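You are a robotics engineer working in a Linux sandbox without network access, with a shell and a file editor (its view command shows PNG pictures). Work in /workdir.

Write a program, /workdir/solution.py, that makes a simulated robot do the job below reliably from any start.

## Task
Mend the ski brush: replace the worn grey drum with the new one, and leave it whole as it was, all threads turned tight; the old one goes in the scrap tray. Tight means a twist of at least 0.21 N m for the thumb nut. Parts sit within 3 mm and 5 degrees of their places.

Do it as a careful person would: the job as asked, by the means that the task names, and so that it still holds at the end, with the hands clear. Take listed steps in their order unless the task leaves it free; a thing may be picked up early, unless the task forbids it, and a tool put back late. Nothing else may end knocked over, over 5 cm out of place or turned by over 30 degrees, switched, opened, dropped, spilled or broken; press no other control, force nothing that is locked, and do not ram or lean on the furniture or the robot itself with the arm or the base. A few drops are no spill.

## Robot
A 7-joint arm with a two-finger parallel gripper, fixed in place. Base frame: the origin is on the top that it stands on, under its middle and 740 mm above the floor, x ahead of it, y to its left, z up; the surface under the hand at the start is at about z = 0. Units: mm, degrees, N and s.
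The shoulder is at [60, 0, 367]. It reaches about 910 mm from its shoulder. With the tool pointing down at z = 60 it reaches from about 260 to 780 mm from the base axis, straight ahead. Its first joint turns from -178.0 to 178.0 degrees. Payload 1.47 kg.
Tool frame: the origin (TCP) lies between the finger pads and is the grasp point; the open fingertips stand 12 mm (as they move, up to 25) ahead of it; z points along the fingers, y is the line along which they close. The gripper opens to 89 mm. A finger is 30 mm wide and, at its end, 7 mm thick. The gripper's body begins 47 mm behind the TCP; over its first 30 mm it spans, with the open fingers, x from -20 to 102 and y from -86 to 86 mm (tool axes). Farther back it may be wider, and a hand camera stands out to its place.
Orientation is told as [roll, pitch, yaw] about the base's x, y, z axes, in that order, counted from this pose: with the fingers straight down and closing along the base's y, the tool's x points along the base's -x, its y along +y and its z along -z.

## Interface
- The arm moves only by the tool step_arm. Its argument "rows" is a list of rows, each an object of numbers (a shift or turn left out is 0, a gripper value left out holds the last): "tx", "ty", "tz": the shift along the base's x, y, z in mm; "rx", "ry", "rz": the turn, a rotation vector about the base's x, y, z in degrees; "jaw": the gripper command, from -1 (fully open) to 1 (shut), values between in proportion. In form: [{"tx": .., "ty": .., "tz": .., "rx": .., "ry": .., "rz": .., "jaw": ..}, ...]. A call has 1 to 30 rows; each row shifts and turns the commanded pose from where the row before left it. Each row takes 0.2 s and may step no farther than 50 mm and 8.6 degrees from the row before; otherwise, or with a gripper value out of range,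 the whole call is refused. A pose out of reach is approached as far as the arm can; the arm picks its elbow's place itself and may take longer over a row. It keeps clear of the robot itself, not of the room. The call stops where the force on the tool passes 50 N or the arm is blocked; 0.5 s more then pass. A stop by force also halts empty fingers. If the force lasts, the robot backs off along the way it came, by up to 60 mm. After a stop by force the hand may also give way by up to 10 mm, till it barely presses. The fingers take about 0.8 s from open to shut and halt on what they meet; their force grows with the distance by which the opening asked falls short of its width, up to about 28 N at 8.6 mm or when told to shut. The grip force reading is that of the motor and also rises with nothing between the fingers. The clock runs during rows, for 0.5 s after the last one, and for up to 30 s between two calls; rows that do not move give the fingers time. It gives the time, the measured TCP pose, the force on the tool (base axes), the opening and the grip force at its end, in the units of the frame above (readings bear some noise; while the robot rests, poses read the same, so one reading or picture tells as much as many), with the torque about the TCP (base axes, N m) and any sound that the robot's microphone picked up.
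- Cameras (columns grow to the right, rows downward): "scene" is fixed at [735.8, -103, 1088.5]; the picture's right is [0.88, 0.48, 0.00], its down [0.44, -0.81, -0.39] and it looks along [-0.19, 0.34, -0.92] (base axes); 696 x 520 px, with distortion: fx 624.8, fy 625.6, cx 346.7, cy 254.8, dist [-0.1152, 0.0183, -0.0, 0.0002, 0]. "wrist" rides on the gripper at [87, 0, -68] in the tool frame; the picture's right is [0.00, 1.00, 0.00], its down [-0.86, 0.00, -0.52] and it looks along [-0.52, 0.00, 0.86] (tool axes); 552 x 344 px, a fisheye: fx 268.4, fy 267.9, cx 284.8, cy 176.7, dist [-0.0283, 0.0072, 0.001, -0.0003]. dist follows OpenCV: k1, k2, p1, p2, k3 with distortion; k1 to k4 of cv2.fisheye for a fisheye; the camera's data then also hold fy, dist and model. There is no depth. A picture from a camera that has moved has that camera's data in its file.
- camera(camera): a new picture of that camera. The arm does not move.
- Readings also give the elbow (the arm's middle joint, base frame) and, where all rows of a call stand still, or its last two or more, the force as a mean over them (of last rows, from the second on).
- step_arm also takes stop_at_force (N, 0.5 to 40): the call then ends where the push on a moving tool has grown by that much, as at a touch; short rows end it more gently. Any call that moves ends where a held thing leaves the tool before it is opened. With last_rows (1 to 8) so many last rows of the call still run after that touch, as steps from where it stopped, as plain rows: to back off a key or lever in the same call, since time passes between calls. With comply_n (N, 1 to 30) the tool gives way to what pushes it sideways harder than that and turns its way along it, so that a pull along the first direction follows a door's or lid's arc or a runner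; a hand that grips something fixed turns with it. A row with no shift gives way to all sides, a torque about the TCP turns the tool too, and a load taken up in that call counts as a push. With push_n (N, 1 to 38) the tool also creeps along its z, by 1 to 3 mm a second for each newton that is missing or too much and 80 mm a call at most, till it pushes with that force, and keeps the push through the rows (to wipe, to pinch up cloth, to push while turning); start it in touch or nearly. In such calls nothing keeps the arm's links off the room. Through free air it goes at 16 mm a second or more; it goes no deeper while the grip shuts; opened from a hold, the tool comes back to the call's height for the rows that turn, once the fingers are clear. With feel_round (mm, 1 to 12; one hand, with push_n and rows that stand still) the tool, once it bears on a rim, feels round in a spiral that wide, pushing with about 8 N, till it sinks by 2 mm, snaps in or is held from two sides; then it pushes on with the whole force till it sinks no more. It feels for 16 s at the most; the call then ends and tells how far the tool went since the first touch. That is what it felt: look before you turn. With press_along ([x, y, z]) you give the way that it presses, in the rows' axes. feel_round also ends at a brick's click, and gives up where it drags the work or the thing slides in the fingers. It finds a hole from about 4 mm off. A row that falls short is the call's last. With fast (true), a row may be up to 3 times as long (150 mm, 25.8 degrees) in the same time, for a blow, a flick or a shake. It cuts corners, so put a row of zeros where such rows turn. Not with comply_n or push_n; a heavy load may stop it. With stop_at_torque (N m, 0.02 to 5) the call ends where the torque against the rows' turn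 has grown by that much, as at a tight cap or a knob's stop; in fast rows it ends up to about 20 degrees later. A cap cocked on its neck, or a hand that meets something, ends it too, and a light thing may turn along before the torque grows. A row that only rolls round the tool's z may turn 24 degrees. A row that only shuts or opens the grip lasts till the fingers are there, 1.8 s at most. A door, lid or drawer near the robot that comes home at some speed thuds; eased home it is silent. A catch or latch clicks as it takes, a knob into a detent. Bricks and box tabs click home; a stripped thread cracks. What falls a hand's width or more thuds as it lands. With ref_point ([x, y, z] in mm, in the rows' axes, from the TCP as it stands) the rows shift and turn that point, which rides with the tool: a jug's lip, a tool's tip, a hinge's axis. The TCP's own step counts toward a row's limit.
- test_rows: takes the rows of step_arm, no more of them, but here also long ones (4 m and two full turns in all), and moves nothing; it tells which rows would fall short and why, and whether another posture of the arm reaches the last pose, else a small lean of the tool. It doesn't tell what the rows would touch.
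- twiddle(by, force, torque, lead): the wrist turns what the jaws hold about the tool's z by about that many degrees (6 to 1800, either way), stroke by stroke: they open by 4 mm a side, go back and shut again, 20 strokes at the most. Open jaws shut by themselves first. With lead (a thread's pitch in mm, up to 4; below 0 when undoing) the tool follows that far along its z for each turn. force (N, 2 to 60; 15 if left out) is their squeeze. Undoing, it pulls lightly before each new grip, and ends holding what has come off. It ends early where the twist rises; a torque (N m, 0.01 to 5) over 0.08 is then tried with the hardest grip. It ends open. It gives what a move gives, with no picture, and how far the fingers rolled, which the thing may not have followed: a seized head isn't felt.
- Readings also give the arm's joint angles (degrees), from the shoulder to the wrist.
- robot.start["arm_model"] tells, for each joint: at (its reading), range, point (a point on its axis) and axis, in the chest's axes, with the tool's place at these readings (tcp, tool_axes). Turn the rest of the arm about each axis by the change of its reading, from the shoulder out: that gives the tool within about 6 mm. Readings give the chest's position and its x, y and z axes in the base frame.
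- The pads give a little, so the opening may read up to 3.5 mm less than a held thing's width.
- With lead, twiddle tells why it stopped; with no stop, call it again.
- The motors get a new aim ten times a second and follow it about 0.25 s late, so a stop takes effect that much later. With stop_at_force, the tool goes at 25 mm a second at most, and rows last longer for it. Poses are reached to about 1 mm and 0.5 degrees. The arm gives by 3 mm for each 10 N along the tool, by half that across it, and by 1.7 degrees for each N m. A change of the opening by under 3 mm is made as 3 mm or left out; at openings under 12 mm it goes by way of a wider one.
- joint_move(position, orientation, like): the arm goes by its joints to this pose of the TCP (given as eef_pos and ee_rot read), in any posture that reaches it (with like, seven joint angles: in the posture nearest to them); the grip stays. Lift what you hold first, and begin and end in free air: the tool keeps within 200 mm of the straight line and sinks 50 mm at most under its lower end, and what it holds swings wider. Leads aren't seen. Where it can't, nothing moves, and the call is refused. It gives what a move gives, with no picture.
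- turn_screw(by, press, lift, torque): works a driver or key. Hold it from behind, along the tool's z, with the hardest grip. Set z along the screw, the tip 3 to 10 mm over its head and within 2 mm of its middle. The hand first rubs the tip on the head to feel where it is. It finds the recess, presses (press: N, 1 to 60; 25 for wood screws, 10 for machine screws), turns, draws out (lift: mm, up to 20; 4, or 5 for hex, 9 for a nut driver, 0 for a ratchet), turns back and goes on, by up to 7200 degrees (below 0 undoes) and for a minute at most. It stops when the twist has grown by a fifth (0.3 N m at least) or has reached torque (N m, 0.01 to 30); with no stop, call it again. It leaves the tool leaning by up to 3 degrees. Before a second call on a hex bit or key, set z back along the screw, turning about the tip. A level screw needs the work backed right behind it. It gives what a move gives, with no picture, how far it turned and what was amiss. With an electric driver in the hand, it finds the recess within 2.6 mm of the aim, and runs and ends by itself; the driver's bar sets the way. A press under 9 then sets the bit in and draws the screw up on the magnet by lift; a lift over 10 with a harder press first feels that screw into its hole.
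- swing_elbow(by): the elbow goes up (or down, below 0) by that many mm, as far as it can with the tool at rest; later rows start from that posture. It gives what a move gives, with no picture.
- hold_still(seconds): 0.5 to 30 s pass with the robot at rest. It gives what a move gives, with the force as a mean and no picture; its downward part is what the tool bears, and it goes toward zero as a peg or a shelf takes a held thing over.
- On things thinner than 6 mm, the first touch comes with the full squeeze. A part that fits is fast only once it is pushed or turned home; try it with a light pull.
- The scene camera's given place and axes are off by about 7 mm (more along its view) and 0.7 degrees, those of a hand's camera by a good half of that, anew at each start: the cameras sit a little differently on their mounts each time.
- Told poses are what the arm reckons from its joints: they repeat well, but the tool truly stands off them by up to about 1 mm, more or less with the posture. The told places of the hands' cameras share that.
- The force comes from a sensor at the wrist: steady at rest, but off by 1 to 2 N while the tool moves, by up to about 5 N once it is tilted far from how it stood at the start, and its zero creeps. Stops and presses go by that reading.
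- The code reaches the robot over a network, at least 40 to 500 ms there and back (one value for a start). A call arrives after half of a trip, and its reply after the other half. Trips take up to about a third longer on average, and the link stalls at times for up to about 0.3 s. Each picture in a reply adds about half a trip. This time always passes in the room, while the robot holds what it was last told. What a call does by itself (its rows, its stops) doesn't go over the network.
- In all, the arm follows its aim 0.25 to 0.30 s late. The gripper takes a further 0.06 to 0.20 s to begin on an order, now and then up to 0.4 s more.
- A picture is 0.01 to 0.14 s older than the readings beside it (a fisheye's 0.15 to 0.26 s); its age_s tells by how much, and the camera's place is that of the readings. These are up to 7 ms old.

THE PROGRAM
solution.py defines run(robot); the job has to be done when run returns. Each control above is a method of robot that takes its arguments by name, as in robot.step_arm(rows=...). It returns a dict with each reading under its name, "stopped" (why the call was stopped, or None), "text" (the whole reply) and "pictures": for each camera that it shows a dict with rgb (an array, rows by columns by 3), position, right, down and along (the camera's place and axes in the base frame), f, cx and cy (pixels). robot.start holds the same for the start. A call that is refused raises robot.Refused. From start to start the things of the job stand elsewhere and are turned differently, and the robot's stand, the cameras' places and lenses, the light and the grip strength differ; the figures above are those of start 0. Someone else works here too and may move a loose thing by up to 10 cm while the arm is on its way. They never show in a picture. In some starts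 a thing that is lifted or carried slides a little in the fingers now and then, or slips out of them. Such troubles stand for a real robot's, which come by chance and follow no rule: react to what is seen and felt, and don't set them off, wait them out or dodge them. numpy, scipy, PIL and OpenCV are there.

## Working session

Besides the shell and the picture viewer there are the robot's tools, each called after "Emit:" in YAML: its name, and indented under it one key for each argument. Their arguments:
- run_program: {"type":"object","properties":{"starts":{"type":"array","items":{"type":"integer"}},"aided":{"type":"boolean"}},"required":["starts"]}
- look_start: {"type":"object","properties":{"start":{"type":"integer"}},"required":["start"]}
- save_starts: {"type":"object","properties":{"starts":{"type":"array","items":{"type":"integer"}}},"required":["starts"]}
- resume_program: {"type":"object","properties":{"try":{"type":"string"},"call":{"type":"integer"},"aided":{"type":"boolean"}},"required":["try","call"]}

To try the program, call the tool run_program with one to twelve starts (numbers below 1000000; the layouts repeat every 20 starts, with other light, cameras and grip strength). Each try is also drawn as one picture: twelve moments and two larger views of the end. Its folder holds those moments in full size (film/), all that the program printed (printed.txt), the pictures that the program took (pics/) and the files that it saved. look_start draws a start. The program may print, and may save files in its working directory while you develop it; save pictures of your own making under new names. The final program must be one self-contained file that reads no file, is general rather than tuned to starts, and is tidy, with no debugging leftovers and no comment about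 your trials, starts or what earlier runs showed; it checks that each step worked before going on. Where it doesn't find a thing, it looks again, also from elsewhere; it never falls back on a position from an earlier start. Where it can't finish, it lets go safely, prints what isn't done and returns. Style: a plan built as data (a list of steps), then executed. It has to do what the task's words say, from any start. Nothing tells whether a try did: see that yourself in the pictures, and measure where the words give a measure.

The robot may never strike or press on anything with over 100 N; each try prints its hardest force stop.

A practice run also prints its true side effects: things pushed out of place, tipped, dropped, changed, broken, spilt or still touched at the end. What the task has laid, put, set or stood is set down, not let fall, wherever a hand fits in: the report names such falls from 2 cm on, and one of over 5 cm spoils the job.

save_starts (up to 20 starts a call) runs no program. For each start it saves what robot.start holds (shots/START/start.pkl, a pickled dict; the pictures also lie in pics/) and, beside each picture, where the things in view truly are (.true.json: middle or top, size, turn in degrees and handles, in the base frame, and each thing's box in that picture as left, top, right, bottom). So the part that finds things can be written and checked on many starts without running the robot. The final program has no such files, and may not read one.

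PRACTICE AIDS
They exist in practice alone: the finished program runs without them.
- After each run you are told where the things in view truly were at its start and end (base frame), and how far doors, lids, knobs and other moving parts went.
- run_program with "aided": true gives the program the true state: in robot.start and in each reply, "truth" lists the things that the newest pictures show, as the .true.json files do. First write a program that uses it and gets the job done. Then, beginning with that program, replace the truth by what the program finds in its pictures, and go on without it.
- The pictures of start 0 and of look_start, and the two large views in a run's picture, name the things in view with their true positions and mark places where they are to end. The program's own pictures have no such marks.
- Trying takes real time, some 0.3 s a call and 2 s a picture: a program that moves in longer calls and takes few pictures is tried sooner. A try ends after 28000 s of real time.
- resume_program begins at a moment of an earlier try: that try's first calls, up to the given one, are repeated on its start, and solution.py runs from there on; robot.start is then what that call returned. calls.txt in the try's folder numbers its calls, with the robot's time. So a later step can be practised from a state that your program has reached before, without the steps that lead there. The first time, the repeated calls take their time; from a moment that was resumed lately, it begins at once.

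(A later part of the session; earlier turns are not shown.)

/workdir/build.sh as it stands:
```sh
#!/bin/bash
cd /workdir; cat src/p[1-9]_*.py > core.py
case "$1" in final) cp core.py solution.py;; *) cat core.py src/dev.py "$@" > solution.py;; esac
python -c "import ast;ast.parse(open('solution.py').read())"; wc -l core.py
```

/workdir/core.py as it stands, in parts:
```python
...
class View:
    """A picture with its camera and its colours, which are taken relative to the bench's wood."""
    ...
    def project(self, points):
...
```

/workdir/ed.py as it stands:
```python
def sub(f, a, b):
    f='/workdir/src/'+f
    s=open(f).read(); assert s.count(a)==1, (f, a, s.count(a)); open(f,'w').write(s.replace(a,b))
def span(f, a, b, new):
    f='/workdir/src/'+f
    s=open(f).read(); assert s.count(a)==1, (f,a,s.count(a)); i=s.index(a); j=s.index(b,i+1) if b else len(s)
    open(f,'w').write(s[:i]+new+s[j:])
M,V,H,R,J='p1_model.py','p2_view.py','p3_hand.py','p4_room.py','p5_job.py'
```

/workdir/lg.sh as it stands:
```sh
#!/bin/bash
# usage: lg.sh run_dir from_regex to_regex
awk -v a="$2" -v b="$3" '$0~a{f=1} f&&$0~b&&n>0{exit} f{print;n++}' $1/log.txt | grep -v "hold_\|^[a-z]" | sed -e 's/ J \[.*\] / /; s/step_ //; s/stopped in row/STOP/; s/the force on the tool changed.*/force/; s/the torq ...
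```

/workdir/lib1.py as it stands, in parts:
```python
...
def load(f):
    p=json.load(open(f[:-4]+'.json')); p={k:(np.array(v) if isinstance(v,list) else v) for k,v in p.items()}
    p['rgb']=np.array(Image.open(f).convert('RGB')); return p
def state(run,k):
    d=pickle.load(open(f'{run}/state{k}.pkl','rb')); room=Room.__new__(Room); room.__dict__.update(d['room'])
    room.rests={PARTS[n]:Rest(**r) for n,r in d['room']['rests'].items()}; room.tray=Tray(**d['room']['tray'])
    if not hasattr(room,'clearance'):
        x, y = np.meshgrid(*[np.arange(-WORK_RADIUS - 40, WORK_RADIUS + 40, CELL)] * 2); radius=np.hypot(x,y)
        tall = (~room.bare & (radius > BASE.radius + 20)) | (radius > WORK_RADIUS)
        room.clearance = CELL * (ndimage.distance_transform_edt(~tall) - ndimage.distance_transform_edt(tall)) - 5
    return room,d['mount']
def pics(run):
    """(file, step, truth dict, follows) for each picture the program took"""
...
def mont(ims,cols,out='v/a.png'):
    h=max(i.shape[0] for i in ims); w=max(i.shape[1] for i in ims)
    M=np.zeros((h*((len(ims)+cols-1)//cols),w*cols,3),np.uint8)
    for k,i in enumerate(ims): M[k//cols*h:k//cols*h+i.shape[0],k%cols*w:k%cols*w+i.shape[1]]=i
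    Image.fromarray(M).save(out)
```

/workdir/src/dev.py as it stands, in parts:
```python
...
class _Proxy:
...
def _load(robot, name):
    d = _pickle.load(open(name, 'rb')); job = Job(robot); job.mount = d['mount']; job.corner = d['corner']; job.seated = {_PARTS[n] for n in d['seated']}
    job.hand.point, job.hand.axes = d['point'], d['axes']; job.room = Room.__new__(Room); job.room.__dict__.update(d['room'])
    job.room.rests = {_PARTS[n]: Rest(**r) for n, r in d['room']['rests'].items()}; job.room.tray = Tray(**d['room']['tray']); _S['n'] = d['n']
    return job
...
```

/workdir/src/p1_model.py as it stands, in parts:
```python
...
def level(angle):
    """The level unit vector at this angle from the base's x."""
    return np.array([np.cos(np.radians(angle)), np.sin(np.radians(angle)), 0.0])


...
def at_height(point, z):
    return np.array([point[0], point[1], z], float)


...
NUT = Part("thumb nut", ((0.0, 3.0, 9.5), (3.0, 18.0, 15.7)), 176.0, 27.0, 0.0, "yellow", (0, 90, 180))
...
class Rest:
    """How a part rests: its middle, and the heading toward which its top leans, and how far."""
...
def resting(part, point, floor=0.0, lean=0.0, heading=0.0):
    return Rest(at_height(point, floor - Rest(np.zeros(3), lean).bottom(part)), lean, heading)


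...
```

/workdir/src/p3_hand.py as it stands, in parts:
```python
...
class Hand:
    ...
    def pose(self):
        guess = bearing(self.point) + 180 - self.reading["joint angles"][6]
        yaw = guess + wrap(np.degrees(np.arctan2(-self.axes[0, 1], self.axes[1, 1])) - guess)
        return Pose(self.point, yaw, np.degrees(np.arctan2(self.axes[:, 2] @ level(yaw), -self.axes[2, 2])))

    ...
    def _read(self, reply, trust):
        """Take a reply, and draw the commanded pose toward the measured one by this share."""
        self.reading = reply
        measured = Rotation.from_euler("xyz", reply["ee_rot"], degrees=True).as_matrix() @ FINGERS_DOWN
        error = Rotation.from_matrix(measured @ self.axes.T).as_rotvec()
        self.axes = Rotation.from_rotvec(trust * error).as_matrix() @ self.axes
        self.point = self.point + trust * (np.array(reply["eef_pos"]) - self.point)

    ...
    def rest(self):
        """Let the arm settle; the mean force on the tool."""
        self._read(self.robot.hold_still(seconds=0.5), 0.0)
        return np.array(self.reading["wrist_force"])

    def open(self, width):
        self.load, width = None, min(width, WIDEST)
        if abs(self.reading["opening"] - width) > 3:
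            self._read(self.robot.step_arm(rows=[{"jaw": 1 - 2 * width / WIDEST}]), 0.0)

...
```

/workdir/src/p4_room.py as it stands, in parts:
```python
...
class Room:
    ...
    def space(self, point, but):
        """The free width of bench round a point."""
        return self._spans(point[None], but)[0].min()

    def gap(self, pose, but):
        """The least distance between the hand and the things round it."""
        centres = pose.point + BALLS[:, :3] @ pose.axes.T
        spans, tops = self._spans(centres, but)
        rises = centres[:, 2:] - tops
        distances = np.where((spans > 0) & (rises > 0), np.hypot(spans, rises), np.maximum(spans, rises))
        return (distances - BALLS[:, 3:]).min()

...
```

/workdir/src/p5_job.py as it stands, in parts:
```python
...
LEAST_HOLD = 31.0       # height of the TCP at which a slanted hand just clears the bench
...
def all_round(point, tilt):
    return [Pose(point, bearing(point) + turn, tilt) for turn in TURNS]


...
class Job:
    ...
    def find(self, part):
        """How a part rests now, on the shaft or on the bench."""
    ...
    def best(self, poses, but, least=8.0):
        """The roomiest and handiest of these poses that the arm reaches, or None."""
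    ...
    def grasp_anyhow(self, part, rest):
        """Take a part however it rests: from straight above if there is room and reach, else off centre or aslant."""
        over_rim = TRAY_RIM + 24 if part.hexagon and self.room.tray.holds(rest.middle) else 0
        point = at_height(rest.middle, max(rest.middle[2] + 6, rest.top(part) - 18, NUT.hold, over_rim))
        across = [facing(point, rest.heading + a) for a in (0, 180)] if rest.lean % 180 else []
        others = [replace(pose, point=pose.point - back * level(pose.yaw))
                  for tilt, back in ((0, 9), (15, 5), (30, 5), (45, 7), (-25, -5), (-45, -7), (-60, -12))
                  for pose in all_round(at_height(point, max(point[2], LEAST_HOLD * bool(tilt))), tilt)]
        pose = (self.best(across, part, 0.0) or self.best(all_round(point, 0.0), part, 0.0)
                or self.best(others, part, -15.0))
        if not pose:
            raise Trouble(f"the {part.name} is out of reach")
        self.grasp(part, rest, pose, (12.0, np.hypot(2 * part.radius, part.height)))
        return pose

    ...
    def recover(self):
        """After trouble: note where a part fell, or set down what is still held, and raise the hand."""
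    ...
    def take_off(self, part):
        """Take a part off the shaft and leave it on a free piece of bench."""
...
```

```bash
cd /workdir && for k in 76 78; do echo == $k; awk '/> lift  thumb nut/{f=1} f' runs/024_start$k/log.txt | grep -v "hold_" | sed 's/ J \[.*\] / /' | cut -c1-230 | head -42; done; echo == 79; ./lg.sh runs/024_start79 "over_tray" "STEP 5" 200 | head -50
```

```text
== 76
   > lift  thumb nut
     # 106 step_ {'stop_at_force': 12.0, 'n': 3} t 166.2 [459.1, -148.7, 232.6] [0.0, 0.2, -50.7] F [-0.2, 0.1, -0.9] Mz 0.0 op 31.5 
   < parking Pose([ 293.1 -184.    27. ] d300 t-0)
   > set_down  thumb nut Pose([ 293.1 -184.    27. ] d300 t-0) Rest([ 293.1 -184.     9. ] l0.0 h0 cNone)
     # 109 step_ {'n': 13} t 168.5 [354.7, -180.8, 214.5] [0.0, 0.1, -80.0] F [-0.2, 0.2, -0.3] Mz 0.01 op 0.0 stopped in row 8: the held thing left the tool; the commanded pose is now the measured one
        SOUND ['heard: thud, thud']
   <! set_down Trouble('the thumb nut slipped out of the fingers')
 <! take_off Trouble('the thumb nut slipped out of the fingers')
 > recover 
   # 111 step_ {'n': 1} t 171.4 [354.7, -180.8, 214.5] [0.0, 0.1, -79.9] F [-0.1, 0.4, -0.2] Mz 0.0 op 88.9 
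      SOUND ['heard: thud']
   # 112 step_ {'n': 1} t 172.2 [354.2, -180.6, 224.0] [0.0, 0.1, -79.9] F [0.1, 0.4, -0.4] Mz 0.01 op 88.9 
 > take_off  thumb nut
   > find  thumb nut
     > examine  thumb nut [ 354.7 -180.8    9. ]
       # 115 step_ {'n': 2} t 173.6 [355.2, -161.0, 193.2] [0.0, 0.0, -91.7] F [-0.1, 0.2, 0.3] Mz 0.0 op 88.9 
       # 117 camera wrist pic 11 
       < spot None
       # 120 step_ {'n': 26} t 181.0 [353.6, -200.5, 175.1] [0.1, 0.2, 88.6] F [-0.1, 0.4, -0.2] Mz 0.03 op 88.9 
       # 121 step_ {'stop_at_force': 10.0, 'n': 10} t 183.6 [353.7, -200.7, 129.7] [0.1, 0.1, 88.6] F [0.0, 0.2, -0.1] Mz 0.0 op 88.9 
       # 123 camera wrist pic 12 
       < spot None
     # 124 camera scene pic 13 new[579.0, -205.0, 21.0]y40.0t0 white[460.0, -148.0, 103.0]y-45.0t0 grip[460.0, -148.0, 150.0]y-45.0t0 old[460.0, -148.0, 61.0]y-45.0t0
     < spot None
     # 126 step_ {'n': 30} t 192.0 [449.5, -155.6, 373.9] [-0.1, 0.1, -80.8] F [-0.3, 0.0, -0.3] Mz 0.0 op 88.9 
     # 127 step_ {'n': 3} t 193.2 [459.5, -149.0, 400.6] [0.0, 0.0, -60.4] F [-0.1, 0.3, -0.1] Mz 0.0 op 88.9 
     # 129 camera wrist pic 14 new[579.0, -205.0, 21.0]y40.0t0 white[460.0, -148.0, 103.0]y-45.0t0 grip[460.0, -148.0, 150.0]y-45.0t0 old[460.0, -148.0, 61.0]y-45.0t0
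     < spot None
     # 131 step_ {'n': 14} t 198.0 [459.2, -149.0, 399.8] [0.0, -0.1, -155.7] F [0.0, 0.2, -0.2] Mz 0.0 op 88.9 
     # 133 camera wrist pic 15 new[579.0, -205.0, 21.0]y40.0t0 white[460.0, -148.0, 103.0]y-45.0t0 grip[460.0, -148.0, 150.0]y-45.0t0 old[460.0, -148.0, 61.0]y-45.0t0
     < spot None
     # 135 step_ {'n': 13} t 202.7 [459.3, -148.4, 400.5] [0.0, -0.1, 114.3] F [-0.1, 0.2, 0.0] Mz 0.0 op 88.9 
     # 137 camera wrist pic 16 new[579.0, -205.0, 21.0]y40.0t0 white[460.0, -148.0, 103.0]y-45.0t0 grip[460.0, -148.0, 150.0]y-45.0t0 old[460.0, -148.0, 61.0]y-45.0t0
     < spot None
     # 139 step_ {'n': 14} t 207.6 [459.4, -148.9, 399.6] [0.0, -0.1, 19.6] F [-0.1, 0.2, -0.2] Mz 0.01 op 88.9 
     # 141 camera wrist pic 17 new[579.0, -205.0, 21.0]y40.0t0 white[460.0, -148.0, 103.0]y-45.0t0 grip[460.0, -148.0, 150.0]y-45.0t0 old[460.0, -148.0, 61.0]y-45.0t0
     < spot None
     # 143 step_ {'n': 30} t 215.7 [509.1, -37.6, 399.6] [0.1, -0.2, -133.8] F [-0.1, 0.2, 0.0] Mz 0.01 op 88.9 
     # 144 step_ {'n': 14} t 219.1 [522.8, 20.3, 400.0] [-0.1, 0.1, -37.5] F [-0.5, 0.2, -0.1] Mz 0.0 op 88.9 
     # 146 camera wrist pic 18 new[579.0, -205.0, 21.0]y40.0t0 white[460.0, -148.0, 103.0]y-45.0t0 grip[460.0, -148.0, 150.0]y-45.0t0 old[460.0, -148.0, 61.0]y-45.0t0
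     < spot None
     # 148 step_ {'n': 14} t 224.1 [522.3, 20.4, 399.8] [-0.1, 0.0, -132.6] F [-0.4, 0.4, -0.2] Mz 0.0 op 88.9 
== 78
   > lift  thumb nut
     # 107 step_ {'stop_at_force': 12.0, 'n': 3} t 170.0 [479.4, 170.0, 232.3] [0.2, 0.1, -8.2] F [0.2, 0.2, -0.3] Mz -0.01 op 31.7 
   < parking Pose([593.5  43.7  27. ] d240 t-0)
   > set_down  thumb nut Pose([593.5  43.7  27. ] d240 t-0) Rest([593.5  43.7   9. ] l0.0 h0 cNone)
     # 110 step_ {'n': 19} t 174.2 [570.9, 77.3, 117.1] [-0.1, 0.0, -91.3] F [0.4, 0.1, 0.2] Mz -0.01 op 0.0 stopped in row 16: the held thing left the tool; the commanded pose is now the measured one
        SOUND ['heard: thud']
   <! set_down Trouble('the thumb nut slipped out of the fingers')
 <! take_off Trouble('the thumb nut slipped out of the fingers')
 > recover 
   # 112 step_ {'n': 1} t 176.9 [570.8, 77.3, 117.2] [-0.1, 0.0, -91.2] F [0.4, 0.1, 0.1] Mz -0.01 op 88.9 
   # 113 step_ {'n': 1} t 177.8 [570.4, 77.5, 126.9] [0.0, 0.0, -91.2] F [0.3, 0.1, 0.1] Mz 0.0 op 88.9 
 > take_off  thumb nut
   > find  thumb nut
     > examine  thumb nut [570.9  77.3   9. ]
       # 116 step_ {'n': 1} t 178.9 [571.5, 98.2, 129.7] [-0.1, -0.1, -91.2] F [0.4, 0.3, 0.2] Mz 0.0 op 88.9 
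       # 118 camera wrist pic 11 new[462.0, 22.0, 21.0]y158.0t0 white[480.0, 170.0, 103.0]y0.0t0 grip[480.0, 170.0, 150.0]y0.0t0 nut[490.0, 221.0, 16.0]y22.0t90 old[480.0, 170.0, 61.0]y0.0t0
       < spot None
       # 121 step_ {'n': 27} t 186.5 [570.6, 57.5, 129.5] [0.1, -0.2, 88.9] F [0.3, -0.1, 0.1] Mz 0.0 op 88.9 
       # 123 camera wrist pic 12 new[462.0, 22.0, 21.0]y158.0t0 white[480.0, 170.0, 103.0]y0.0t0 grip[480.0, 170.0, 150.0]y0.0t0 nut[490.0, 221.0, 16.0]y22.0t90 old[480.0, 170.0, 61.0]y0.0t0
       < spot None
     # 124 camera scene pic 13 new[462.0, 22.0, 21.0]y158.0t0 white[480.0, 170.0, 103.0]y0.0t0 grip[480.0, 170.0, 150.0]y0.0t0 nut[490.0, 221.0, 16.0]y22.0t90 old[480.0, 170.0, 61.0]y0.0t0
     < spot None
     # 126 step_ {'n': 30} t 194.9 [498.6, 152.1, 348.5] [0.2, -0.1, -65.4] F [0.1, -0.1, -0.2] Mz 0.0 op 88.9 
     # 127 step_ {'n': 7} t 196.9 [479.6, 170.1, 400.2] [0.2, 0.0, -17.7] F [0.2, 0.3, 0.0] Mz 0.0 op 88.9 
     # 129 camera wrist pic 14 new[462.0, 22.0, 21.0]y158.0t0 white[480.0, 170.0, 103.0]y0.0t0 grip[480.0, 170.0, 150.0]y0.0t0 nut[490.0, 221.0, 16.0]y22.0t90 old[480.0, 170.0, 61.0]y0.0t0
     < spot Rest([490.2 222.6  15.7] l90 h108 cNone)
     > examine  thumb nut [490.2 222.6  15.7]
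       # 132 step_ {'n': 6} t 200.9 [473.6, 234.2, 258.1] [-0.1, -0.3, -32.4] F [0.3, 0.2, 0.1] Mz -0.01 op 88.9 
       # 134 camera wrist pic 15 new[462.0, 22.0, 21.0]y158.0t0 white[480.0, 170.0, 103.0]y0.0t0 grip[480.0, 170.0, 150.0]y0.0t0 nut[490.0, 221.0, 16.0]y22.0t90 old[480.0, 170.0, 61.0]y0.0t0
       < spot Rest([490.6 221.2  15.7] l90 h111 cNone)
       # 137 step_ {'n': 27} t 209.3 [507.5, 210.7, 238.0] [-0.1, -0.2, 147.2] F [0.1, 0.1, 0.1] Mz -0.01 op 88.9 
       # 139 camera wrist pic 16 new[462.0, 22.0, 21.0]y158.0t0 white[480.0, 170.0, 103.0]y0.0t0 grip[480.0, 170.0, 150.0]y0.0t0 nut[490.0, 221.0, 16.0]y22.0t90 old[480.0, 170.0, 61.0]y0.0t0
       < spot Rest([488.6 224.3  15.7] l90 h292 cNone)
     < examine Rest([489.6 222.7  15.7] l90 h292 cNone)
   < find Rest([489.6 222.7  15.7] l90 h292 cNone)
   > put_right  thumb nut Rest([489.6 222.7  15.7] l90 h292 cNone)
     > grasp_anyhow  thumb nut Rest([489.6 222.7  15.7] l90 h292 cNone)
     <! grasp_anyhow Trouble('the thumb nut is out of reach')
   <! put_right Trouble('the thumb nut is out of reach')
 <! take_off Trouble('the thumb nut is out of reach')
 > recover 
   # 140 step_ {'n': 1} t 212.4 [507.8, 210.1, 247.8] [-0.1, -0.2, 147.4] F [0.1, 0.1, -0.1] Mz -0.01 op 88.9 
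== 79
> over_tray  worn drum 37.0 42.0
# 170 {n: 30} t 349.3 [-4.0, 297.0, 150.2] [0.1, -42.3, -33.3] F [-1.2, -1.6, -0.8] Mz 0.22 op 53.5 
# 171 {n: 1} t 350.7 [-7.6, 290.7, 147.1] [0.1, -41.8, -26.4] F [-0.8, -1.8, -0.9] Mz 0.22 op 53.5 
# 173 camera wrist pic 11 new[88.0, 408.0, 21.0]y-37.0t0 white[351.0, 389.0, 21.0]y-154.0t0 grip[322.0, 524.0, 26.0]y37.0t0 nut[269.0, 277.0, 9.0]y-95.0t0 old[-10.0, 292.0, 135.0]y-128.0t1
# 176 {n: 13} t 358.0 [-23.0, 286.1, 146.8] [0.2, -42.0, -114.1] F [-0.5, -0.2, -1.1] Mz 0.04 op 53.5 
# 178 camera wrist pic 12 new[88.0, 408.0, 21.0]y-37.0t0 white[351.0, 389.0, 21.0]y-154.0t0 grip[322.0, 524.0, 26.0]y37.0t0 nut[269.0, 277.0, 9.0]y-95.0t0 old[-23.0, 288.0, 135.0]y145.0t0
# 181 {n: 13} t 365.7 [-4.1, 292.7, 147.0] [-0.1, -42.1, -27.6] F [-1.2, -1.6, -0.6] Mz 0.22 op 53.5 
# 183 camera wrist pic 13 new[88.0, 408.0, 21.0]y-37.0t0 white[351.0, 389.0, 21.0]y-154.0t0 grip[322.0, 524.0, 26.0]y37.0t0 nut[269.0, 277.0, 9.0]y-95.0t0 old[-6.0, 293.0, 135.0]y-129.0t0
<! over_tray Trouble(the tray does not keep its place)
<! scrap Trouble(the tray does not keep its place)
> recover 
> lift  worn drum
# 184 {force: 12.0, n: 3} t 369.9 [-3.9, 292.7, 161.7] [-0.1, -42.1, -27.6] F [-1.5, -1.1, -1.2] Mz 0.18 op 53.5 
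< parking Pose([-145.9  424.7   33. ] d300 t42)
> set_down  worn drum Pose([-145.9  424.7   33. ] d300 t42) Rest([-145.9  424.7   21. ] l0.0 h0 cNone)
# 187 {n: 12} t 374.7 [-146.4, 424.7, 67.9] [0.1, -41.8, 56.0] F [0.1, -1.5, 0.1] Mz 0.07 op 53.5 
# 188 {force: 5.0, n: 17} t 378.7 [-146.0, 425.2, 33.6] [0.1, -41.8, 55.8] F [0.5, -1.8, 1.2] Mz 0.14 op 53.5 STOP 14: force
> release  worn drum Rest([-145.9  424.7   21. ] l0.0 h0 cNone)
# 189 {n: 1} t 380.2 [-146.0, 425.2, 33.5] [0.1, -41.8, 55.8] F [0.3, -1.6, 0.7] Mz 0.11 op 77.5 
# 190 {n: 2} t 381.6 [-145.0, 424.6, 81.2] [0.1, -41.7, 55.8] F [0.2, -1.5, 0.5] Mz 0.08 op 77.5 
# 191 {n: 1} t 383.0 [-145.3, 424.8, 81.5] [0.1, -41.8, 55.8] F [0.1, -1.5, 0.4] Mz 0.08 op 88.8 
# 192 {n: 1} t 384.2 [-145.7, 424.5, 91.6] [0.1, -41.8, 55.8] F [0.7, -1.8, 0.2] Mz 0.14 op 88.8 
> scrap  worn drum
> find  worn drum
> unwind 
# 193 {n: 18} t 389.2 [184.4, 424.3, 399.6] [-0.3, -42.0, 14.2] F [-0.7, -1.5, 0.1] Mz 0.13 op 88.8 
# 194 joint {position: [184.08326188404936, 424.65304525993605, 400.0], orientation: [0.0, 0.0, -106.28831819520104], like: [73.71168180479893, 0, 0, 115, 0, 70, 0.0]} t 392.8 [184.0, 425.2, 399.7] [0
> examine  worn drum [-145.9  424.7   21. ]
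# 197 {n: 19} t 398.7 [-190.0, 427.7, 129.8] [0.0, 0.1, 175.7] F [-0.3, -0.7, 0.0] Mz -0.01 op 88.8 
# 199 camera wrist pic 14 new[88.0, 408.0, 21.0]y-37.0t0 white[351.0, 389.0, 21.0]y-154.0t0 grip[322.0, 524.0, 26.0]y37.0t0 nut[269.0, 277.0, 9.0]y-95.0t0 old[-146.0, 424.0, 21.0]y-46.0t0
< spot Rest([-147.3  424.7   21. ] l0 h0 c-16.6)
# 202 {n: 26} t 408.4 [-102.5, 421.3, 130.2] [0.0, -0.1, -3.7] F [-0.4, -0.7, 0.1] Mz 0.0 op 88.8 
# 204 camera wrist pic 15 new[88.0, 408.0, 21.0]y-37.0t0 white[351.0, 389.0, 21.0]y-154.0t0 grip[322.0, 524.0, 26.0]y37.0t0 nut[269.0, 277.0, 9.0]y-95.0t0 old[-146.0, 424.0, 21.0]y-46.0t0
< spot Rest([-146.5  424.1   21. ] l0 h0 c-16.5)
< examine Rest([-146.9  424.4   21. ] l0 h0 c-16.6)
< find Rest([-146.9  424.4   21. ] l0 h0 c-16.6)
> grasp_anyhow  worn drum Rest([-146.9  424.4   21. ] l0 h0 c-16.6)
> grasp  worn drum Rest([-146.9  424.4   21. ] l0 h0 c-16.6) Pose([-146.9  424.4   27. ] d240 t0) (12.0, 69.2)
# 206 {n: 1} t 413.3 [-102.8, 421.5, 130.0] [0.0, -0.1, -3.8] F [-0.8, -0.6, 0.1] Mz -0.01 op 84.7 
# 208 {n: 3} t 415.3 [-146.7, 424.8, 82.0] [0.0, -0.1, -3.9] F [-0.5, -0.5, 0.5] Mz -0.02 op 84.7 
# 210 camera wrist pic 16 new[88.0, 408.0, 21.0]y-37.0t0 white[351.0, 389.0, 21.0]y-154.0t0 grip[322.0, 524.0, 26.0]y37.0t0 nut[269.0, 277.0, 9.0]y-95.0t0 old[-146.0, 424.0, 21.0]y-46.0t0
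# 211 {force: 6.0, n: 12} t 421.0 [-147.2, 424.9, 26.8] [0.0, 0.0, -3.7] F [-0.8, -1.2, -0.1] Mz -0.01 op 84.7 
# 212 {n: 2} t 423.0 [-146.6, 424.5, 27.0] [0.0, 0.0, -3.8] F [-0.7, -0.6, 0.2] Mz 0.0 op 53.5 
< grasp_anyhow Pose([-146.9  424.4   27. ] d240 t0)
> lift  worn drum
# 213 {force: 12.0, n: 4} t 424.9 [-147.2, 424.0, 41.5] [0.0, 0.0, -3.8] F [-0.5, -0.7, -0.2] Mz -0.01 op 53.5 
> over_tray  worn drum 31.0 0.0
# 216 {n: 14} t 430.0 [-22.8, 286.6, 141.1] [-0.2, -0.1, -93.7] F [-0.9, 0.0, -0.6] Mz -0.01 op 53.5 
# 218 camera wrist pic 17 new[88.0, 408.0, 21.0]y-37.0t0 white[351.0, 389.0, 21.0]y-154.0t0 grip[322.0, 524.0, 26.0]y37.0t0 nut[269.0, 277.0, 9.0]y-95.0t0 old[-23.0, 287.0, 135.0]y-136.0t0
# 221 {n: 1} t 434.7 [-7.3, 290.5, 140.6] [-0.1, -0.1, -87.2] F [-0.9, -0.6, -0.1] Mz -0.01 op 53.5 
```

```bash
cd /workdir && cat t17.py | head -30; python t17.py 2>&1 | tail -70
```

```text
import re,glob,sys
for run in sorted(sys.argv[1:]):
    L=open(run+'/log.txt').read().split('\n')
    for i,l in enumerate(L):
        if '<!' in l and ('slipped' in l or 'left the tool' in l) and '<!' not in L[i-1]:
            j=i-1
            while 'step_' not in L[j] and 'hold_' not in L[j]: j-=1
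            m=re.search(r"'n': (\d+)} t ([\d.]+) (\[.*?\])",L[j]); 
            k=j-1
            while 'step_' not in L[k]: k-=1
            p=re.search(r"t ([\d.]+) (\[.*?\])",L[k])
            print(run[5:],l.strip()[3:50],'| from',p[2],'at',m and m[3],'rows',m and m[1], re.findall('row \d+',L[j]))
/workdir/t17.py:12: SyntaxWarning: invalid escape sequence '\d'
  print(run[5:],l.strip()[3:50],'| from',p[2],'at',m and m[3],'rows',m and m[1], re.findall('row \d+',L[j]))
```

```bash
cd /workdir && cat > t24.py <<'E'
import re,glob,sys,numpy as np
K={'thumb nut':'nut','grip':'grip','white drum':'white','worn drum':'old','new drum':'new'}
runs=[r for p in sys.argv[1:] for r in sorted(glob.glob(f'runs/{p}_start*'))]
print(len(runs),'runs')
for run in runs:
    try: L=open(run+'/log.txt').read().split('\n')
    except: continue
    for i,l in enumerate(L):
        m=re.search(r"<! (\w+) Trouble\('the (.*) slipped",l)
        if m and '<!' not in L[i-1]:
            j=i-1
            while 'step_' not in L[j]: j-=1
            at=re.search(r"t [\d.]+ (\[.*?\])",L[j])[1]
            nxt=[re.search(K[m[2]]+r'(\[[^\]]*\])y(-?[\d.]+)t(\d+)',x) for x in L[i:i+300] if 'camera' in x]
            nxt=[n for n in nxt if n]
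            d=nxt and round(np.hypot(*(np.array(eval(nxt[0][1]))-eval(at))[:2]))
            print(run[5:],K[m[2]],m[1],at,'->',nxt and (nxt[0][1],nxt[0][3]),d)
E
python t24.py 012 013 017 021 023 024 | sort -k2,2
```

```text
013_start3 grip set_down [428.0, -41.6, 70.9] -> [] []
013_start9 grip carry_to_shaft [490.9, 71.2, 224.1] -> ('[497.0, 73.0, 26.0]', '0') 6
017_start49 grip lift [480.0, 169.8, 227.2] -> ('[502.0, -39.0, 26.0]', '0') 210
021_start65 grip carry_to_shaft [463.2, -270.6, 154.0] -> ('[458.0, -325.0, 26.0]', '0') 55
021_start68 grip set_down [313.5, -242.1, 77.2] -> ('[304.0, -227.0, 26.0]', '0') 18
023_start64 grip lift [379.1, 270.8, 209.5] -> ('[494.0, 144.0, 26.0]', '0') 171
017_start50 new lift [397.3, 324.2, 235.8] -> ('[380.0, 267.0, 21.0]', '0') 60
012_start4 nut set_down [534.5, 200.7, 61.5] -> ('[536.0, 201.0, 9.0]', '180') 2
012_start4 nut set_down [628.5, 176.6, 59.4] -> ('[536.0, 201.0, 9.0]', '180') 96
021_start54 nut set_down [395.5, 72.3, 44.4] -> ('[393.0, 76.0, 9.0]', '0') 4
023_start64 nut carry_to_shaft [548.9, 272.0, 47.0] -> ('[554.0, 274.0, 9.0]', '0') 5
024_start76 nut set_down [354.7, -180.8, 214.5] -> [] []
024_start78 nut set_down [570.9, 77.3, 117.1] -> ('[490.0, 221.0, 16.0]', '90') 165
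62 runs
012_start4 white carry_to_shaft [293.1, 419.5, 112.2] -> ('[264.0, 471.0, 21.0]', '0') 59
012_start7 white carry_to_shaft [395.9, 226.3, 132.3] -> ('[410.0, 245.0, 21.0]', '0') 23
017_start44 white carry_to_shaft [308.4, 395.2, 135.7] -> ('[285.0, 438.0, 21.0]', '0') 49
017_start46 white lift [380.9, 269.9, 217.8] -> ('[411.0, -18.0, 21.0]', '0') 289
021_start65 white carry_to_shaft [350.6, -179.7, 172.4] -> ('[330.0, -186.0, 21.0]', '0') 22
023_start64 white lift [380.1, 270.3, 160.5] -> ('[358.0, 62.0, 21.0]', '0') 209
023_start72 white carry_to_shaft [561.3, -22.9, 91.5] -> ('[543.0, -40.0, 21.0]', '0') 25
024_start79 white lift [184.2, 424.3, 179.6] -> ('[351.0, 389.0, 21.0]', '0') 170
024_start80 white lift [430.4, 269.7, 161.8] -> ('[317.0, 143.0, 21.0]', '0') 170
```

```bash
cd /workdir && cat > t25.py <<'E'
from lib1 import *
run='runs/024_start78'
P=[p for p in pics(run) if 'wrist' in p[0]]
ims=[]
for f,step,tr,part,nxt in P[12:15]:
    v=View(load(f)); x,y=v.project(tr['nut'][0]).astype(int)
    ims.append(cv2.resize(np.pad(v.rgb.astype(np.uint8),((80,80),(80,80),(0,0)))[y:y+160,x:x+160],None,fx=3,fy=3,interpolation=cv2.INTER_CUBIC))
ims.append(cv2.imread(sorted(glob.glob(run+'/film/*'))[-1])[...,::-1])
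mont(ims,4)
room,_=state(run,1); rest=Rest(np.array([489.6,222.7,15.7]),90,292); part=NUT
print(room.brush, room.space(rest.middle,NUT))
point=at_height(rest.middle,27)
for tilt, back in ((0,0),(0, 9), (15, 5), (30, 5), (45, 7),(60,10), (-25, -5), (-45, -7), (-60, -12)):
    ps=[replace(pose, point=pose.point - back * level(pose.yaw)) for pose in all_round(at_height(point, max(point[2], LEAST_HOLD * bool(tilt))), tilt)]
    print(tilt,[round(room.gap(p,NUT)) for p in ps])
E
python t25.py
```

```text
[479.72 170.05   0.  ] -1.4337366854705351
0 [-46, -43, -35, -30, -30, -30, -33, -35, -35, -33, -30, -30, -30, -30, -30, -33, -38, -40, -39, -35, -30, -30, -30, -30, -30]
0 [-44, -40, -38, -37, -36, -37, -37, -35, -34, -29, -28, -26, -24, -23, -23, -29, -39, -42, -37, -29, -37, -29, -24, -25, -26]
15 [-68, -63, -57, -51, -46, -43, -36, -34, -30, -29, -25, -23, -19, -21, -37, -49, -59, -62, -60, -55, -45, -36, -29, -23, -23]
30 [-65, -59, -53, -52, -43, -34, -32, -31, -30, -30, -26, -21, -41, -53, -64, -77, -87, -91, -86, -83, -75, -58, -43, -26, -24]
45 [-48, -39, -40, -36, -28, -29, -34, -32, -30, -30, -26, -29, -64, -85, -99, -119, -132, -132, -117, -93, -71, -59, -44, -27, -24]
60 [-32, -28, -27, -22, -25, -33, -34, -30, -30, -28, -25, -43, -63, -91, -124, -155, -169, -151, -117, -87, -75, -55, -37, -27, -24]
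-25 [-69, -65, -68, -63, -44, -27, -23, -28, -30, -31, -33, -39, -46, -49, -52, -61, -71, -77, -74, -65, -56, -48, -48, -42, -35]
-45 [-117, -93, -71, -59, -44, -27, -24, -28, -30, -31, -33, -32, -31, -40, -46, -46, -46, -54, -49, -43, -47, -43, -34, -29, -34]
-60 [-117, -87, -73, -53, -35, -24, -22, -25, -29, -31, -33, -36, -30, -23, -31, -40, -45, -40, -44, -43, -35, -26, -27, -35, -34]
```

View /workdir/v/a.png

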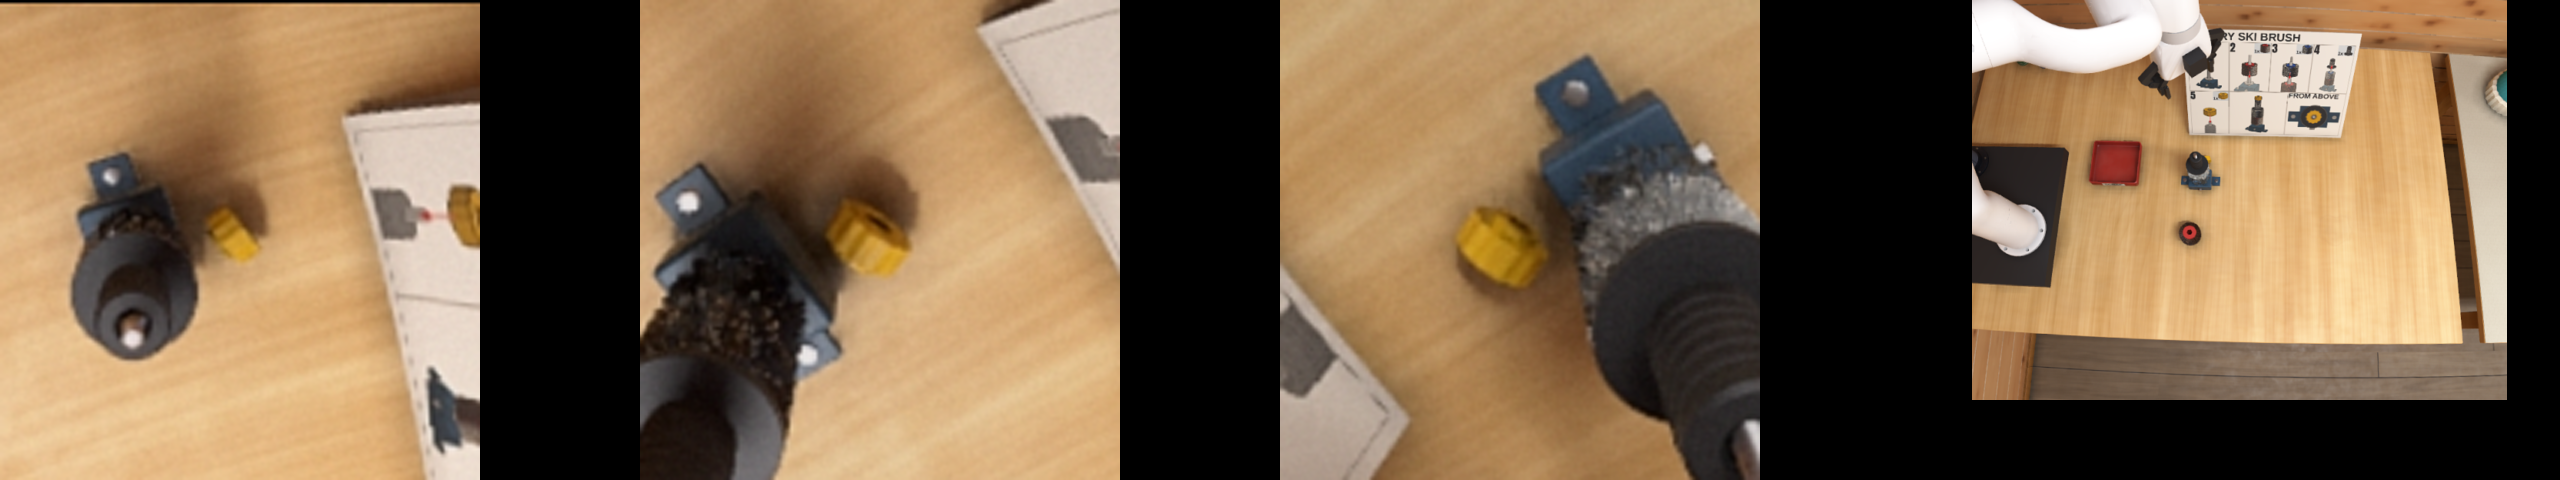

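```bash
cd /workdir && python - <<'E'
from ed import *
sub(J,"or self.best(others, part, -15.0))","or self.best(others, part, -32.0))")
E
cat > src/x_try.py <<'E'


def run(robot):
    job = _load(_Proxy(robot), '/workdir/runs/024_start78/state1.pkl')
    job.hand._read(robot.start, 1.0)
    job.seated.discard(NUT); job.room.rests[NUT] = resting(NUT, np.array([490., 222, 0]))
    job.room.rests[NUT] = resting(NUT, np.array([495., 228, 0]))
    for attempt in range(6):
        try:
            if attempt: job.recover()
            job.take_off(NUT); print('done', job.find(NUT)); break
        except Trouble as t: print(t)
E
./build.sh src/x_try.py
```

```text
1261 core.py
```

Emit:
resume_program:
  try: "024_start78"
  call: 129
  aided: true

```text
start 78: the program ran to its end; ended at 416 s after 141 calls; force stops 0; side effects: roto grip is still touched; picture: runs/025_start78/film.png
truly, at the start (base frame, mm): new drum middle [462.0, 22.0, 21.0], turned 158.0 degrees; white nylon drum middle [480.0, 170.0, 103.0], turned 0.0 degrees; brush grip middle [480.0, 170.0, 150.0], turned 0.0 degrees; thumb nut middle [480.0, 170.0, 185.0], turned 0.0 degrees; worn grey drum middle [480.0, 170.0, 61.0], turned 0.0 degrees; roto scrap top [250.0, 210.0, 4.0], turned 0.0 degrees
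truly, at the end (base frame, mm): new drum middle [462.0, 22.0, 21.0], turned 158.0 degrees; white nylon drum middle [480.0, 170.0, 103.0], turned 0.0 degrees; brush grip middle [480.0, 170.0, 150.0], turned 0.0 degrees; thumb nut middle [490.0, 221.0, 16.0], turned 22.0 degrees; worn grey drum middle [480.0, 170.0, 61.0], turned 0.0 degrees; roto scrap top [250.0, 210.0, 4.0], turned 0.0 degrees; leaflet middle [651.0, 401.0, 133.0], turned 1.0 degrees; scrap tray middle [250.0, 210.0, 13.0], turned 0.0 degrees
the hand met something on its way down
the hand met something on its way down
the fingers met something over the thumb nut
the hand met something on its way down
the hand met something on its way down
the hand met something on its way down
```

```bash
cd /workdir && grep -v "hold_" runs/025_start78/log.txt | sed 's/ J \[.*\] / /; s/new\[.*nut/nut/; s/the force on the tool changed.*/force/' | cut -c1-200 | head -80
```

```text
 > find  thumb nut
   > examine  thumb nut [495. 228.   9.]
     # 33 step_ {'n': 6} t 200.2 [477.8, 239.1, 260.6] [-0.5, -0.2, -32.2] F [0.2, 0.1, -0.1] Mz -0.01 op 88.9 
     # 35 camera wrist pic 1 nut[490.0, 221.0, 16.0]y22.0t90 old[480.0, 170.0, 61.0]y0.0t0
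     < spot Rest([490.8 221.   15.7] l90 h113 cNone)
     # 38 step_ {'n': 26} t 208.1 [508.0, 210.3, 238.3] [-0.3, -0.1, 147.1] F [0.0, 0.1, 0.2] Mz -0.01 op 88.9 
     # 40 camera wrist pic 2 nut[490.0, 221.0, 16.0]y22.0t90 old[480.0, 170.0, 61.0]y0.0t0
     < spot Rest([488.5 224.3  15.7] l90 h292 cNone)
   < examine Rest([489.6 222.7  15.7] l90 h293 cNone)
 < find Rest([489.6 222.7  15.7] l90 h293 cNone)
 > put_right  thumb nut Rest([489.6 222.7  15.7] l90 h293 cNone)
   > grasp_anyhow  thumb nut Rest([489.6 222.7  15.7] l90 h293 cNone)
     > grasp  thumb nut Rest([489.6 222.7  15.7] l90 h293 cNone) Pose([494.1 225.   31. ] d180 t15) (12.0, 36.2)
       # 42 step_ {'n': 1} t 211.5 [507.9, 210.3, 238.3] [-0.3, -0.1, 147.2] F [0.1, 0.0, 0.1] Mz -0.01 op 61.9 
       # 44 step_ {'n': 13} t 214.9 [493.5, 225.2, 255.0] [-0.3, -15.0, -152.4] F [0.3, 0.3, 0.2] Mz -0.01 op 61.9 
       # 45 step_ {'stop_at_force': 10.0, 'n': 30} t 220.4 [495.0, 226.1, 145.0] [-0.1, -15.1, -152.4] F [0.0, 1.0, 1.6] Mz -0.01 op 61.9 stopped in row 25: force
     <! grasp Trouble('the hand met something on its way down')
   <! grasp_anyhow Trouble('the hand met something on its way down')
 <! put_right Trouble('the hand met something on its way down')
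 > recover 
   # 46 step_ {'n': 1} t 221.9 [494.1, 224.7, 145.1] [-0.2, -15.1, -152.4] F [0.2, 0.1, -0.2] Mz -0.01 op 88.9 
   # 47 step_ {'n': 3} t 223.1 [493.7, 224.7, 254.2] [-0.2, -15.0, -152.4] F [0.2, 0.0, 0.0] Mz -0.01 op 88.9 
 > find  thumb nut
   > feel_stack  185.0
     # 48 step_ {'n': 1} t 224.8 [494.0, 224.7, 254.2] [-0.2, -15.1, -152.4] F [0.2, 0.1, -0.1] Mz -0.01 op 20.0 
     < at_shaft Pose([479.7 170.1 213.3] d100 t42)
     # 51 step_ {'n': 22} t 230.2 [479.9, 169.6, 271.9] [-0.2, -42.1, 121.9] F [0.2, -0.1, 0.0] Mz 0.01 op 20.0 
     # 52 step_ {'stop_at_force': 6.0, 'n': 12} t 233.2 [479.9, 169.7, 213.1] [-0.2, -42.1, 121.9] F [0.3, -0.1, 0.1] Mz 0.01 op 20.0 
     # 53 step_ {'n': 1} t 234.1 [479.6, 170.1, 239.8] [-0.3, -42.0, 122.0] F [0.3, -0.1, 0.1] Mz 0.01 op 20.0 
   > examine  thumb nut [489.6 222.7  15.7]
     # 54 step_ {'n': 1} t 236.1 [479.7, 170.0, 239.8] [-0.2, -42.0, 122.0] F [0.3, -0.1, 0.1] Mz 0.01 op 88.9 
     # 57 step_ {'n': 8} t 238.5 [501.8, 207.2, 237.6] [0.0, 0.1, 127.5] F [0.1, 0.2, 0.1] Mz -0.01 op 88.9 
     # 59 camera wrist pic 3 nut[490.0, 221.0, 16.0]y22.0t90 old[480.0, 170.0, 61.0]y0.0t0
     < spot Rest([488.5 224.1  15.7] l90 h295 cNone)
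     # 62 step_ {'n': 26} t 246.6 [476.2, 239.8, 252.8] [-0.1, 0.0, -52.4] F [0.4, -0.1, 0.0] Mz 0.0 op 88.9 
     # 64 camera wrist pic 4 nut[490.0, 221.0, 16.0]y22.0t90 old[480.0, 170.0, 61.0]y0.0t0
     < spot Rest([490.5 220.5  15.7] l90 h117 cNone)
   < examine Rest([489.5 222.3  15.7] l90 h116 cNone)
 < find Rest([489.5 222.3  15.7] l90 h296 cNone)
 > put_right  thumb nut Rest([489.5 222.3  15.7] l90 h296 cNone)
   > grasp_anyhow  thumb nut Rest([489.5 222.3  15.7] l90 h296 cNone)
     > grasp  thumb nut Rest([489.5 222.3  15.7] l90 h296 cNone) Pose([495.6 228.9  27. ] d200 t0) (12.0, 36.2)
       # 66 step_ {'n': 1} t 249.9 [476.3, 239.6, 252.7] [-0.1, 0.1, -52.6] F [0.4, 0.0, -0.1] Mz -0.01 op 60.8 
       # 68 step_ {'n': 12} t 253.1 [495.9, 228.4, 248.9] [-0.2, 0.1, -132.7] F [0.1, 0.0, 0.0] Mz -0.01 op 60.8 
       # 69 step_ {'stop_at_force': 10.0, 'n': 30} t 259.7 [495.6, 229.4, 101.0] [-0.2, 0.1, -132.6] F [0.1, 0.1, 0.2] Mz -0.01 op 60.8 
       # 70 step_ {'stop_at_force': 10.0, 'n': 6} t 261.1 [496.6, 229.5, 93.9] [-0.1, 0.0, -132.6] F [0.1, 0.3, 1.0] Mz -0.01 op 60.8 stopped in row 4: force
     <! grasp Trouble('the hand met something on its way down')
   <! grasp_anyhow Trouble('the hand met something on its way down')
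 <! put_right Trouble('the hand met something on its way down')
 > recover 
   # 71 step_ {'n': 1} t 262.3 [495.4, 229.6, 94.3] [-0.1, 0.0, -132.6] F [0.0, 0.2, 0.8] Mz -0.01 op 88.9 
   # 72 step_ {'n': 4} t 263.9 [495.7, 229.2, 249.5] [-0.1, 0.1, -132.6] F [0.0, 0.1, 0.0] Mz -0.01 op 88.9 
 > find  thumb nut
   > feel_stack  185.0
     # 73 step_ {'n': 1} t 265.3 [495.7, 229.2, 249.1] [-0.1, 0.0, -132.6] F [0.1, 0.1, 0.0] Mz -0.01 op 19.5 
     < at_shaft Pose([479.7 170.1 213.3] d100 t42)
     # 76 step_ {'n': 23} t 270.8 [479.4, 169.8, 272.6] [0.1, -41.8, 121.7] F [0.3, 0.2, 0.0] Mz 0.02 op 19.5 
     # 77 step_ {'stop_at_force': 6.0, 'n': 12} t 273.9 [479.1, 170.2, 213.1] [0.1, -41.8, 121.7] F [0.2, -0.2, 0.2] Mz 0.0 op 19.5 
     # 78 step_ {'n': 1} t 274.7 [479.1, 170.5, 240.9] [0.0, -41.7, 121.7] F [0.3, 0.2, 0.1] Mz 0.01 op 19.5 
   > examine  thumb nut [489.5 222.3  15.7]
     # 79 step_ {'n': 1} t 276.4 [479.4, 170.0, 240.4] [-0.2, -42.1, 122.3] F [0.3, 0.0, 0.2] Mz 0.01 op 88.9 
     # 82 step_ {'n': 8} t 278.8 [502.2, 206.3, 237.3] [0.1, 0.0, 127.3] F [0.0, 0.1, 0.1] Mz -0.01 op 88.9 
     # 84 camera wrist pic 5 nut[490.0, 221.0, 16.0]y22.0t90 old[480.0, 170.0, 61.0]y0.0t0
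     < spot Rest([488.8 224.7  15.7] l90 h292 cNone)
     # 87 step_ {'n': 26} t 287.1 [476.5, 240.5, 253.4] [0.0, -0.1, -52.7] F [0.3, 0.1, 0.1] Mz -0.01 op 88.9 
     # 89 camera wrist pic 6 nut[490.0, 221.0, 16.0]y22.0t90 old[480.0, 170.0, 61.0]y0.0t0
     < spot Rest([490.5 220.7  15.7] l90 h115 cNone)
   < examine Rest([489.7 222.7  15.7] l90 h114 cNone)
 < find Rest([489.7 222.7  15.7] l90 h294 cNone)
 > put_right  thumb nut Rest([489.7 222.7  15.7] l90 h294 cNone)
   > grasp_anyhow  thumb nut Rest([489.7 222.7  15.7] l90 h294 cNone)
     > grasp  thumb nut Rest([489.7 222.7  15.7] l90 h294 cNone) Pose([484.2 229.9  27. ] d279 t0) (12.0, 36.2)
       # 91 step_ {'n': 1} t 290.6 [476.5, 240.4, 253.3] [0.0, 0.0, -52.7] F [0.0, 0.2, 0.2] Mz -0.01 op 61.9 
       # 93 step_ {'n': 7} t 292.8 [484.2, 229.2, 242.3] [0.0, 0.0, -52.7] F [0.0, 0.2, 0.2] Mz 0.0 op 61.9 
       # 94 step_ {'stop_at_force': 10.0, 'n': 30} t 299.4 [484.3, 229.9, 95.7] [0.0, 0.0, -52.7] F [0.0, -0.1, 0.3] Mz -0.01 op 61.9 
       # 95 step_ {'stop_at_force': 10.0, 'n': 5} t 301.1 [485.2, 231.4, 73.9] [0.0, -0.2, -52.7] F [0.1, 1.2, 3.5] Mz -0.04 op 61.9 
       # 97 camera wrist pic 7 nut[490.0, 221.0, 16.0]y22.0t90 old[480.0, 170.0, 61.0]y0.0t0
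       # 98 step_ {'stop_at_force': 6.0, 'n': 9} t 304.0 [483.3, 231.7, 61.9] [-0.1, -0.7, -52.8] F [-0.8, 2.8, -0.6] Mz -0.09 op 61.9 stopped in row 4: force
     <! grasp Trouble('the fingers met something over the thumb nut')
   <! grasp_anyhow Trouble('the fingers met something over the thumb nut')
```

```bash
cd /workdir && grep -n "\-32.0\|\-15.0" src/*.py && cat build.sh && wc -l src/*.py && ls runs | tail -5
```

```text
src/p5_job.py:294:                or self.best(others, part, -32.0))
#!/bin/bash
cd /workdir; cat src/p[1-9]_*.py > core.py
case "$1" in final) cp core.py solution.py;; *) cat core.py src/dev.py "$@" > solution.py;; esac
python -c "import ast;ast.parse(open('solution.py').read())"; wc -l core.py
   80 src/dev.py
  160 src/p1_model.py
  259 src/p2_view.py
  201 src/p3_hand.py
  100 src/p4_room.py
  541 src/p5_job.py
   39 src/x_drop.py
   16 src/x_err.py
   12 src/x_try.py
 1408 total
024_start81
024_start82
024_start83
024_start84
025_start78grep: warning: stray \ before -
```

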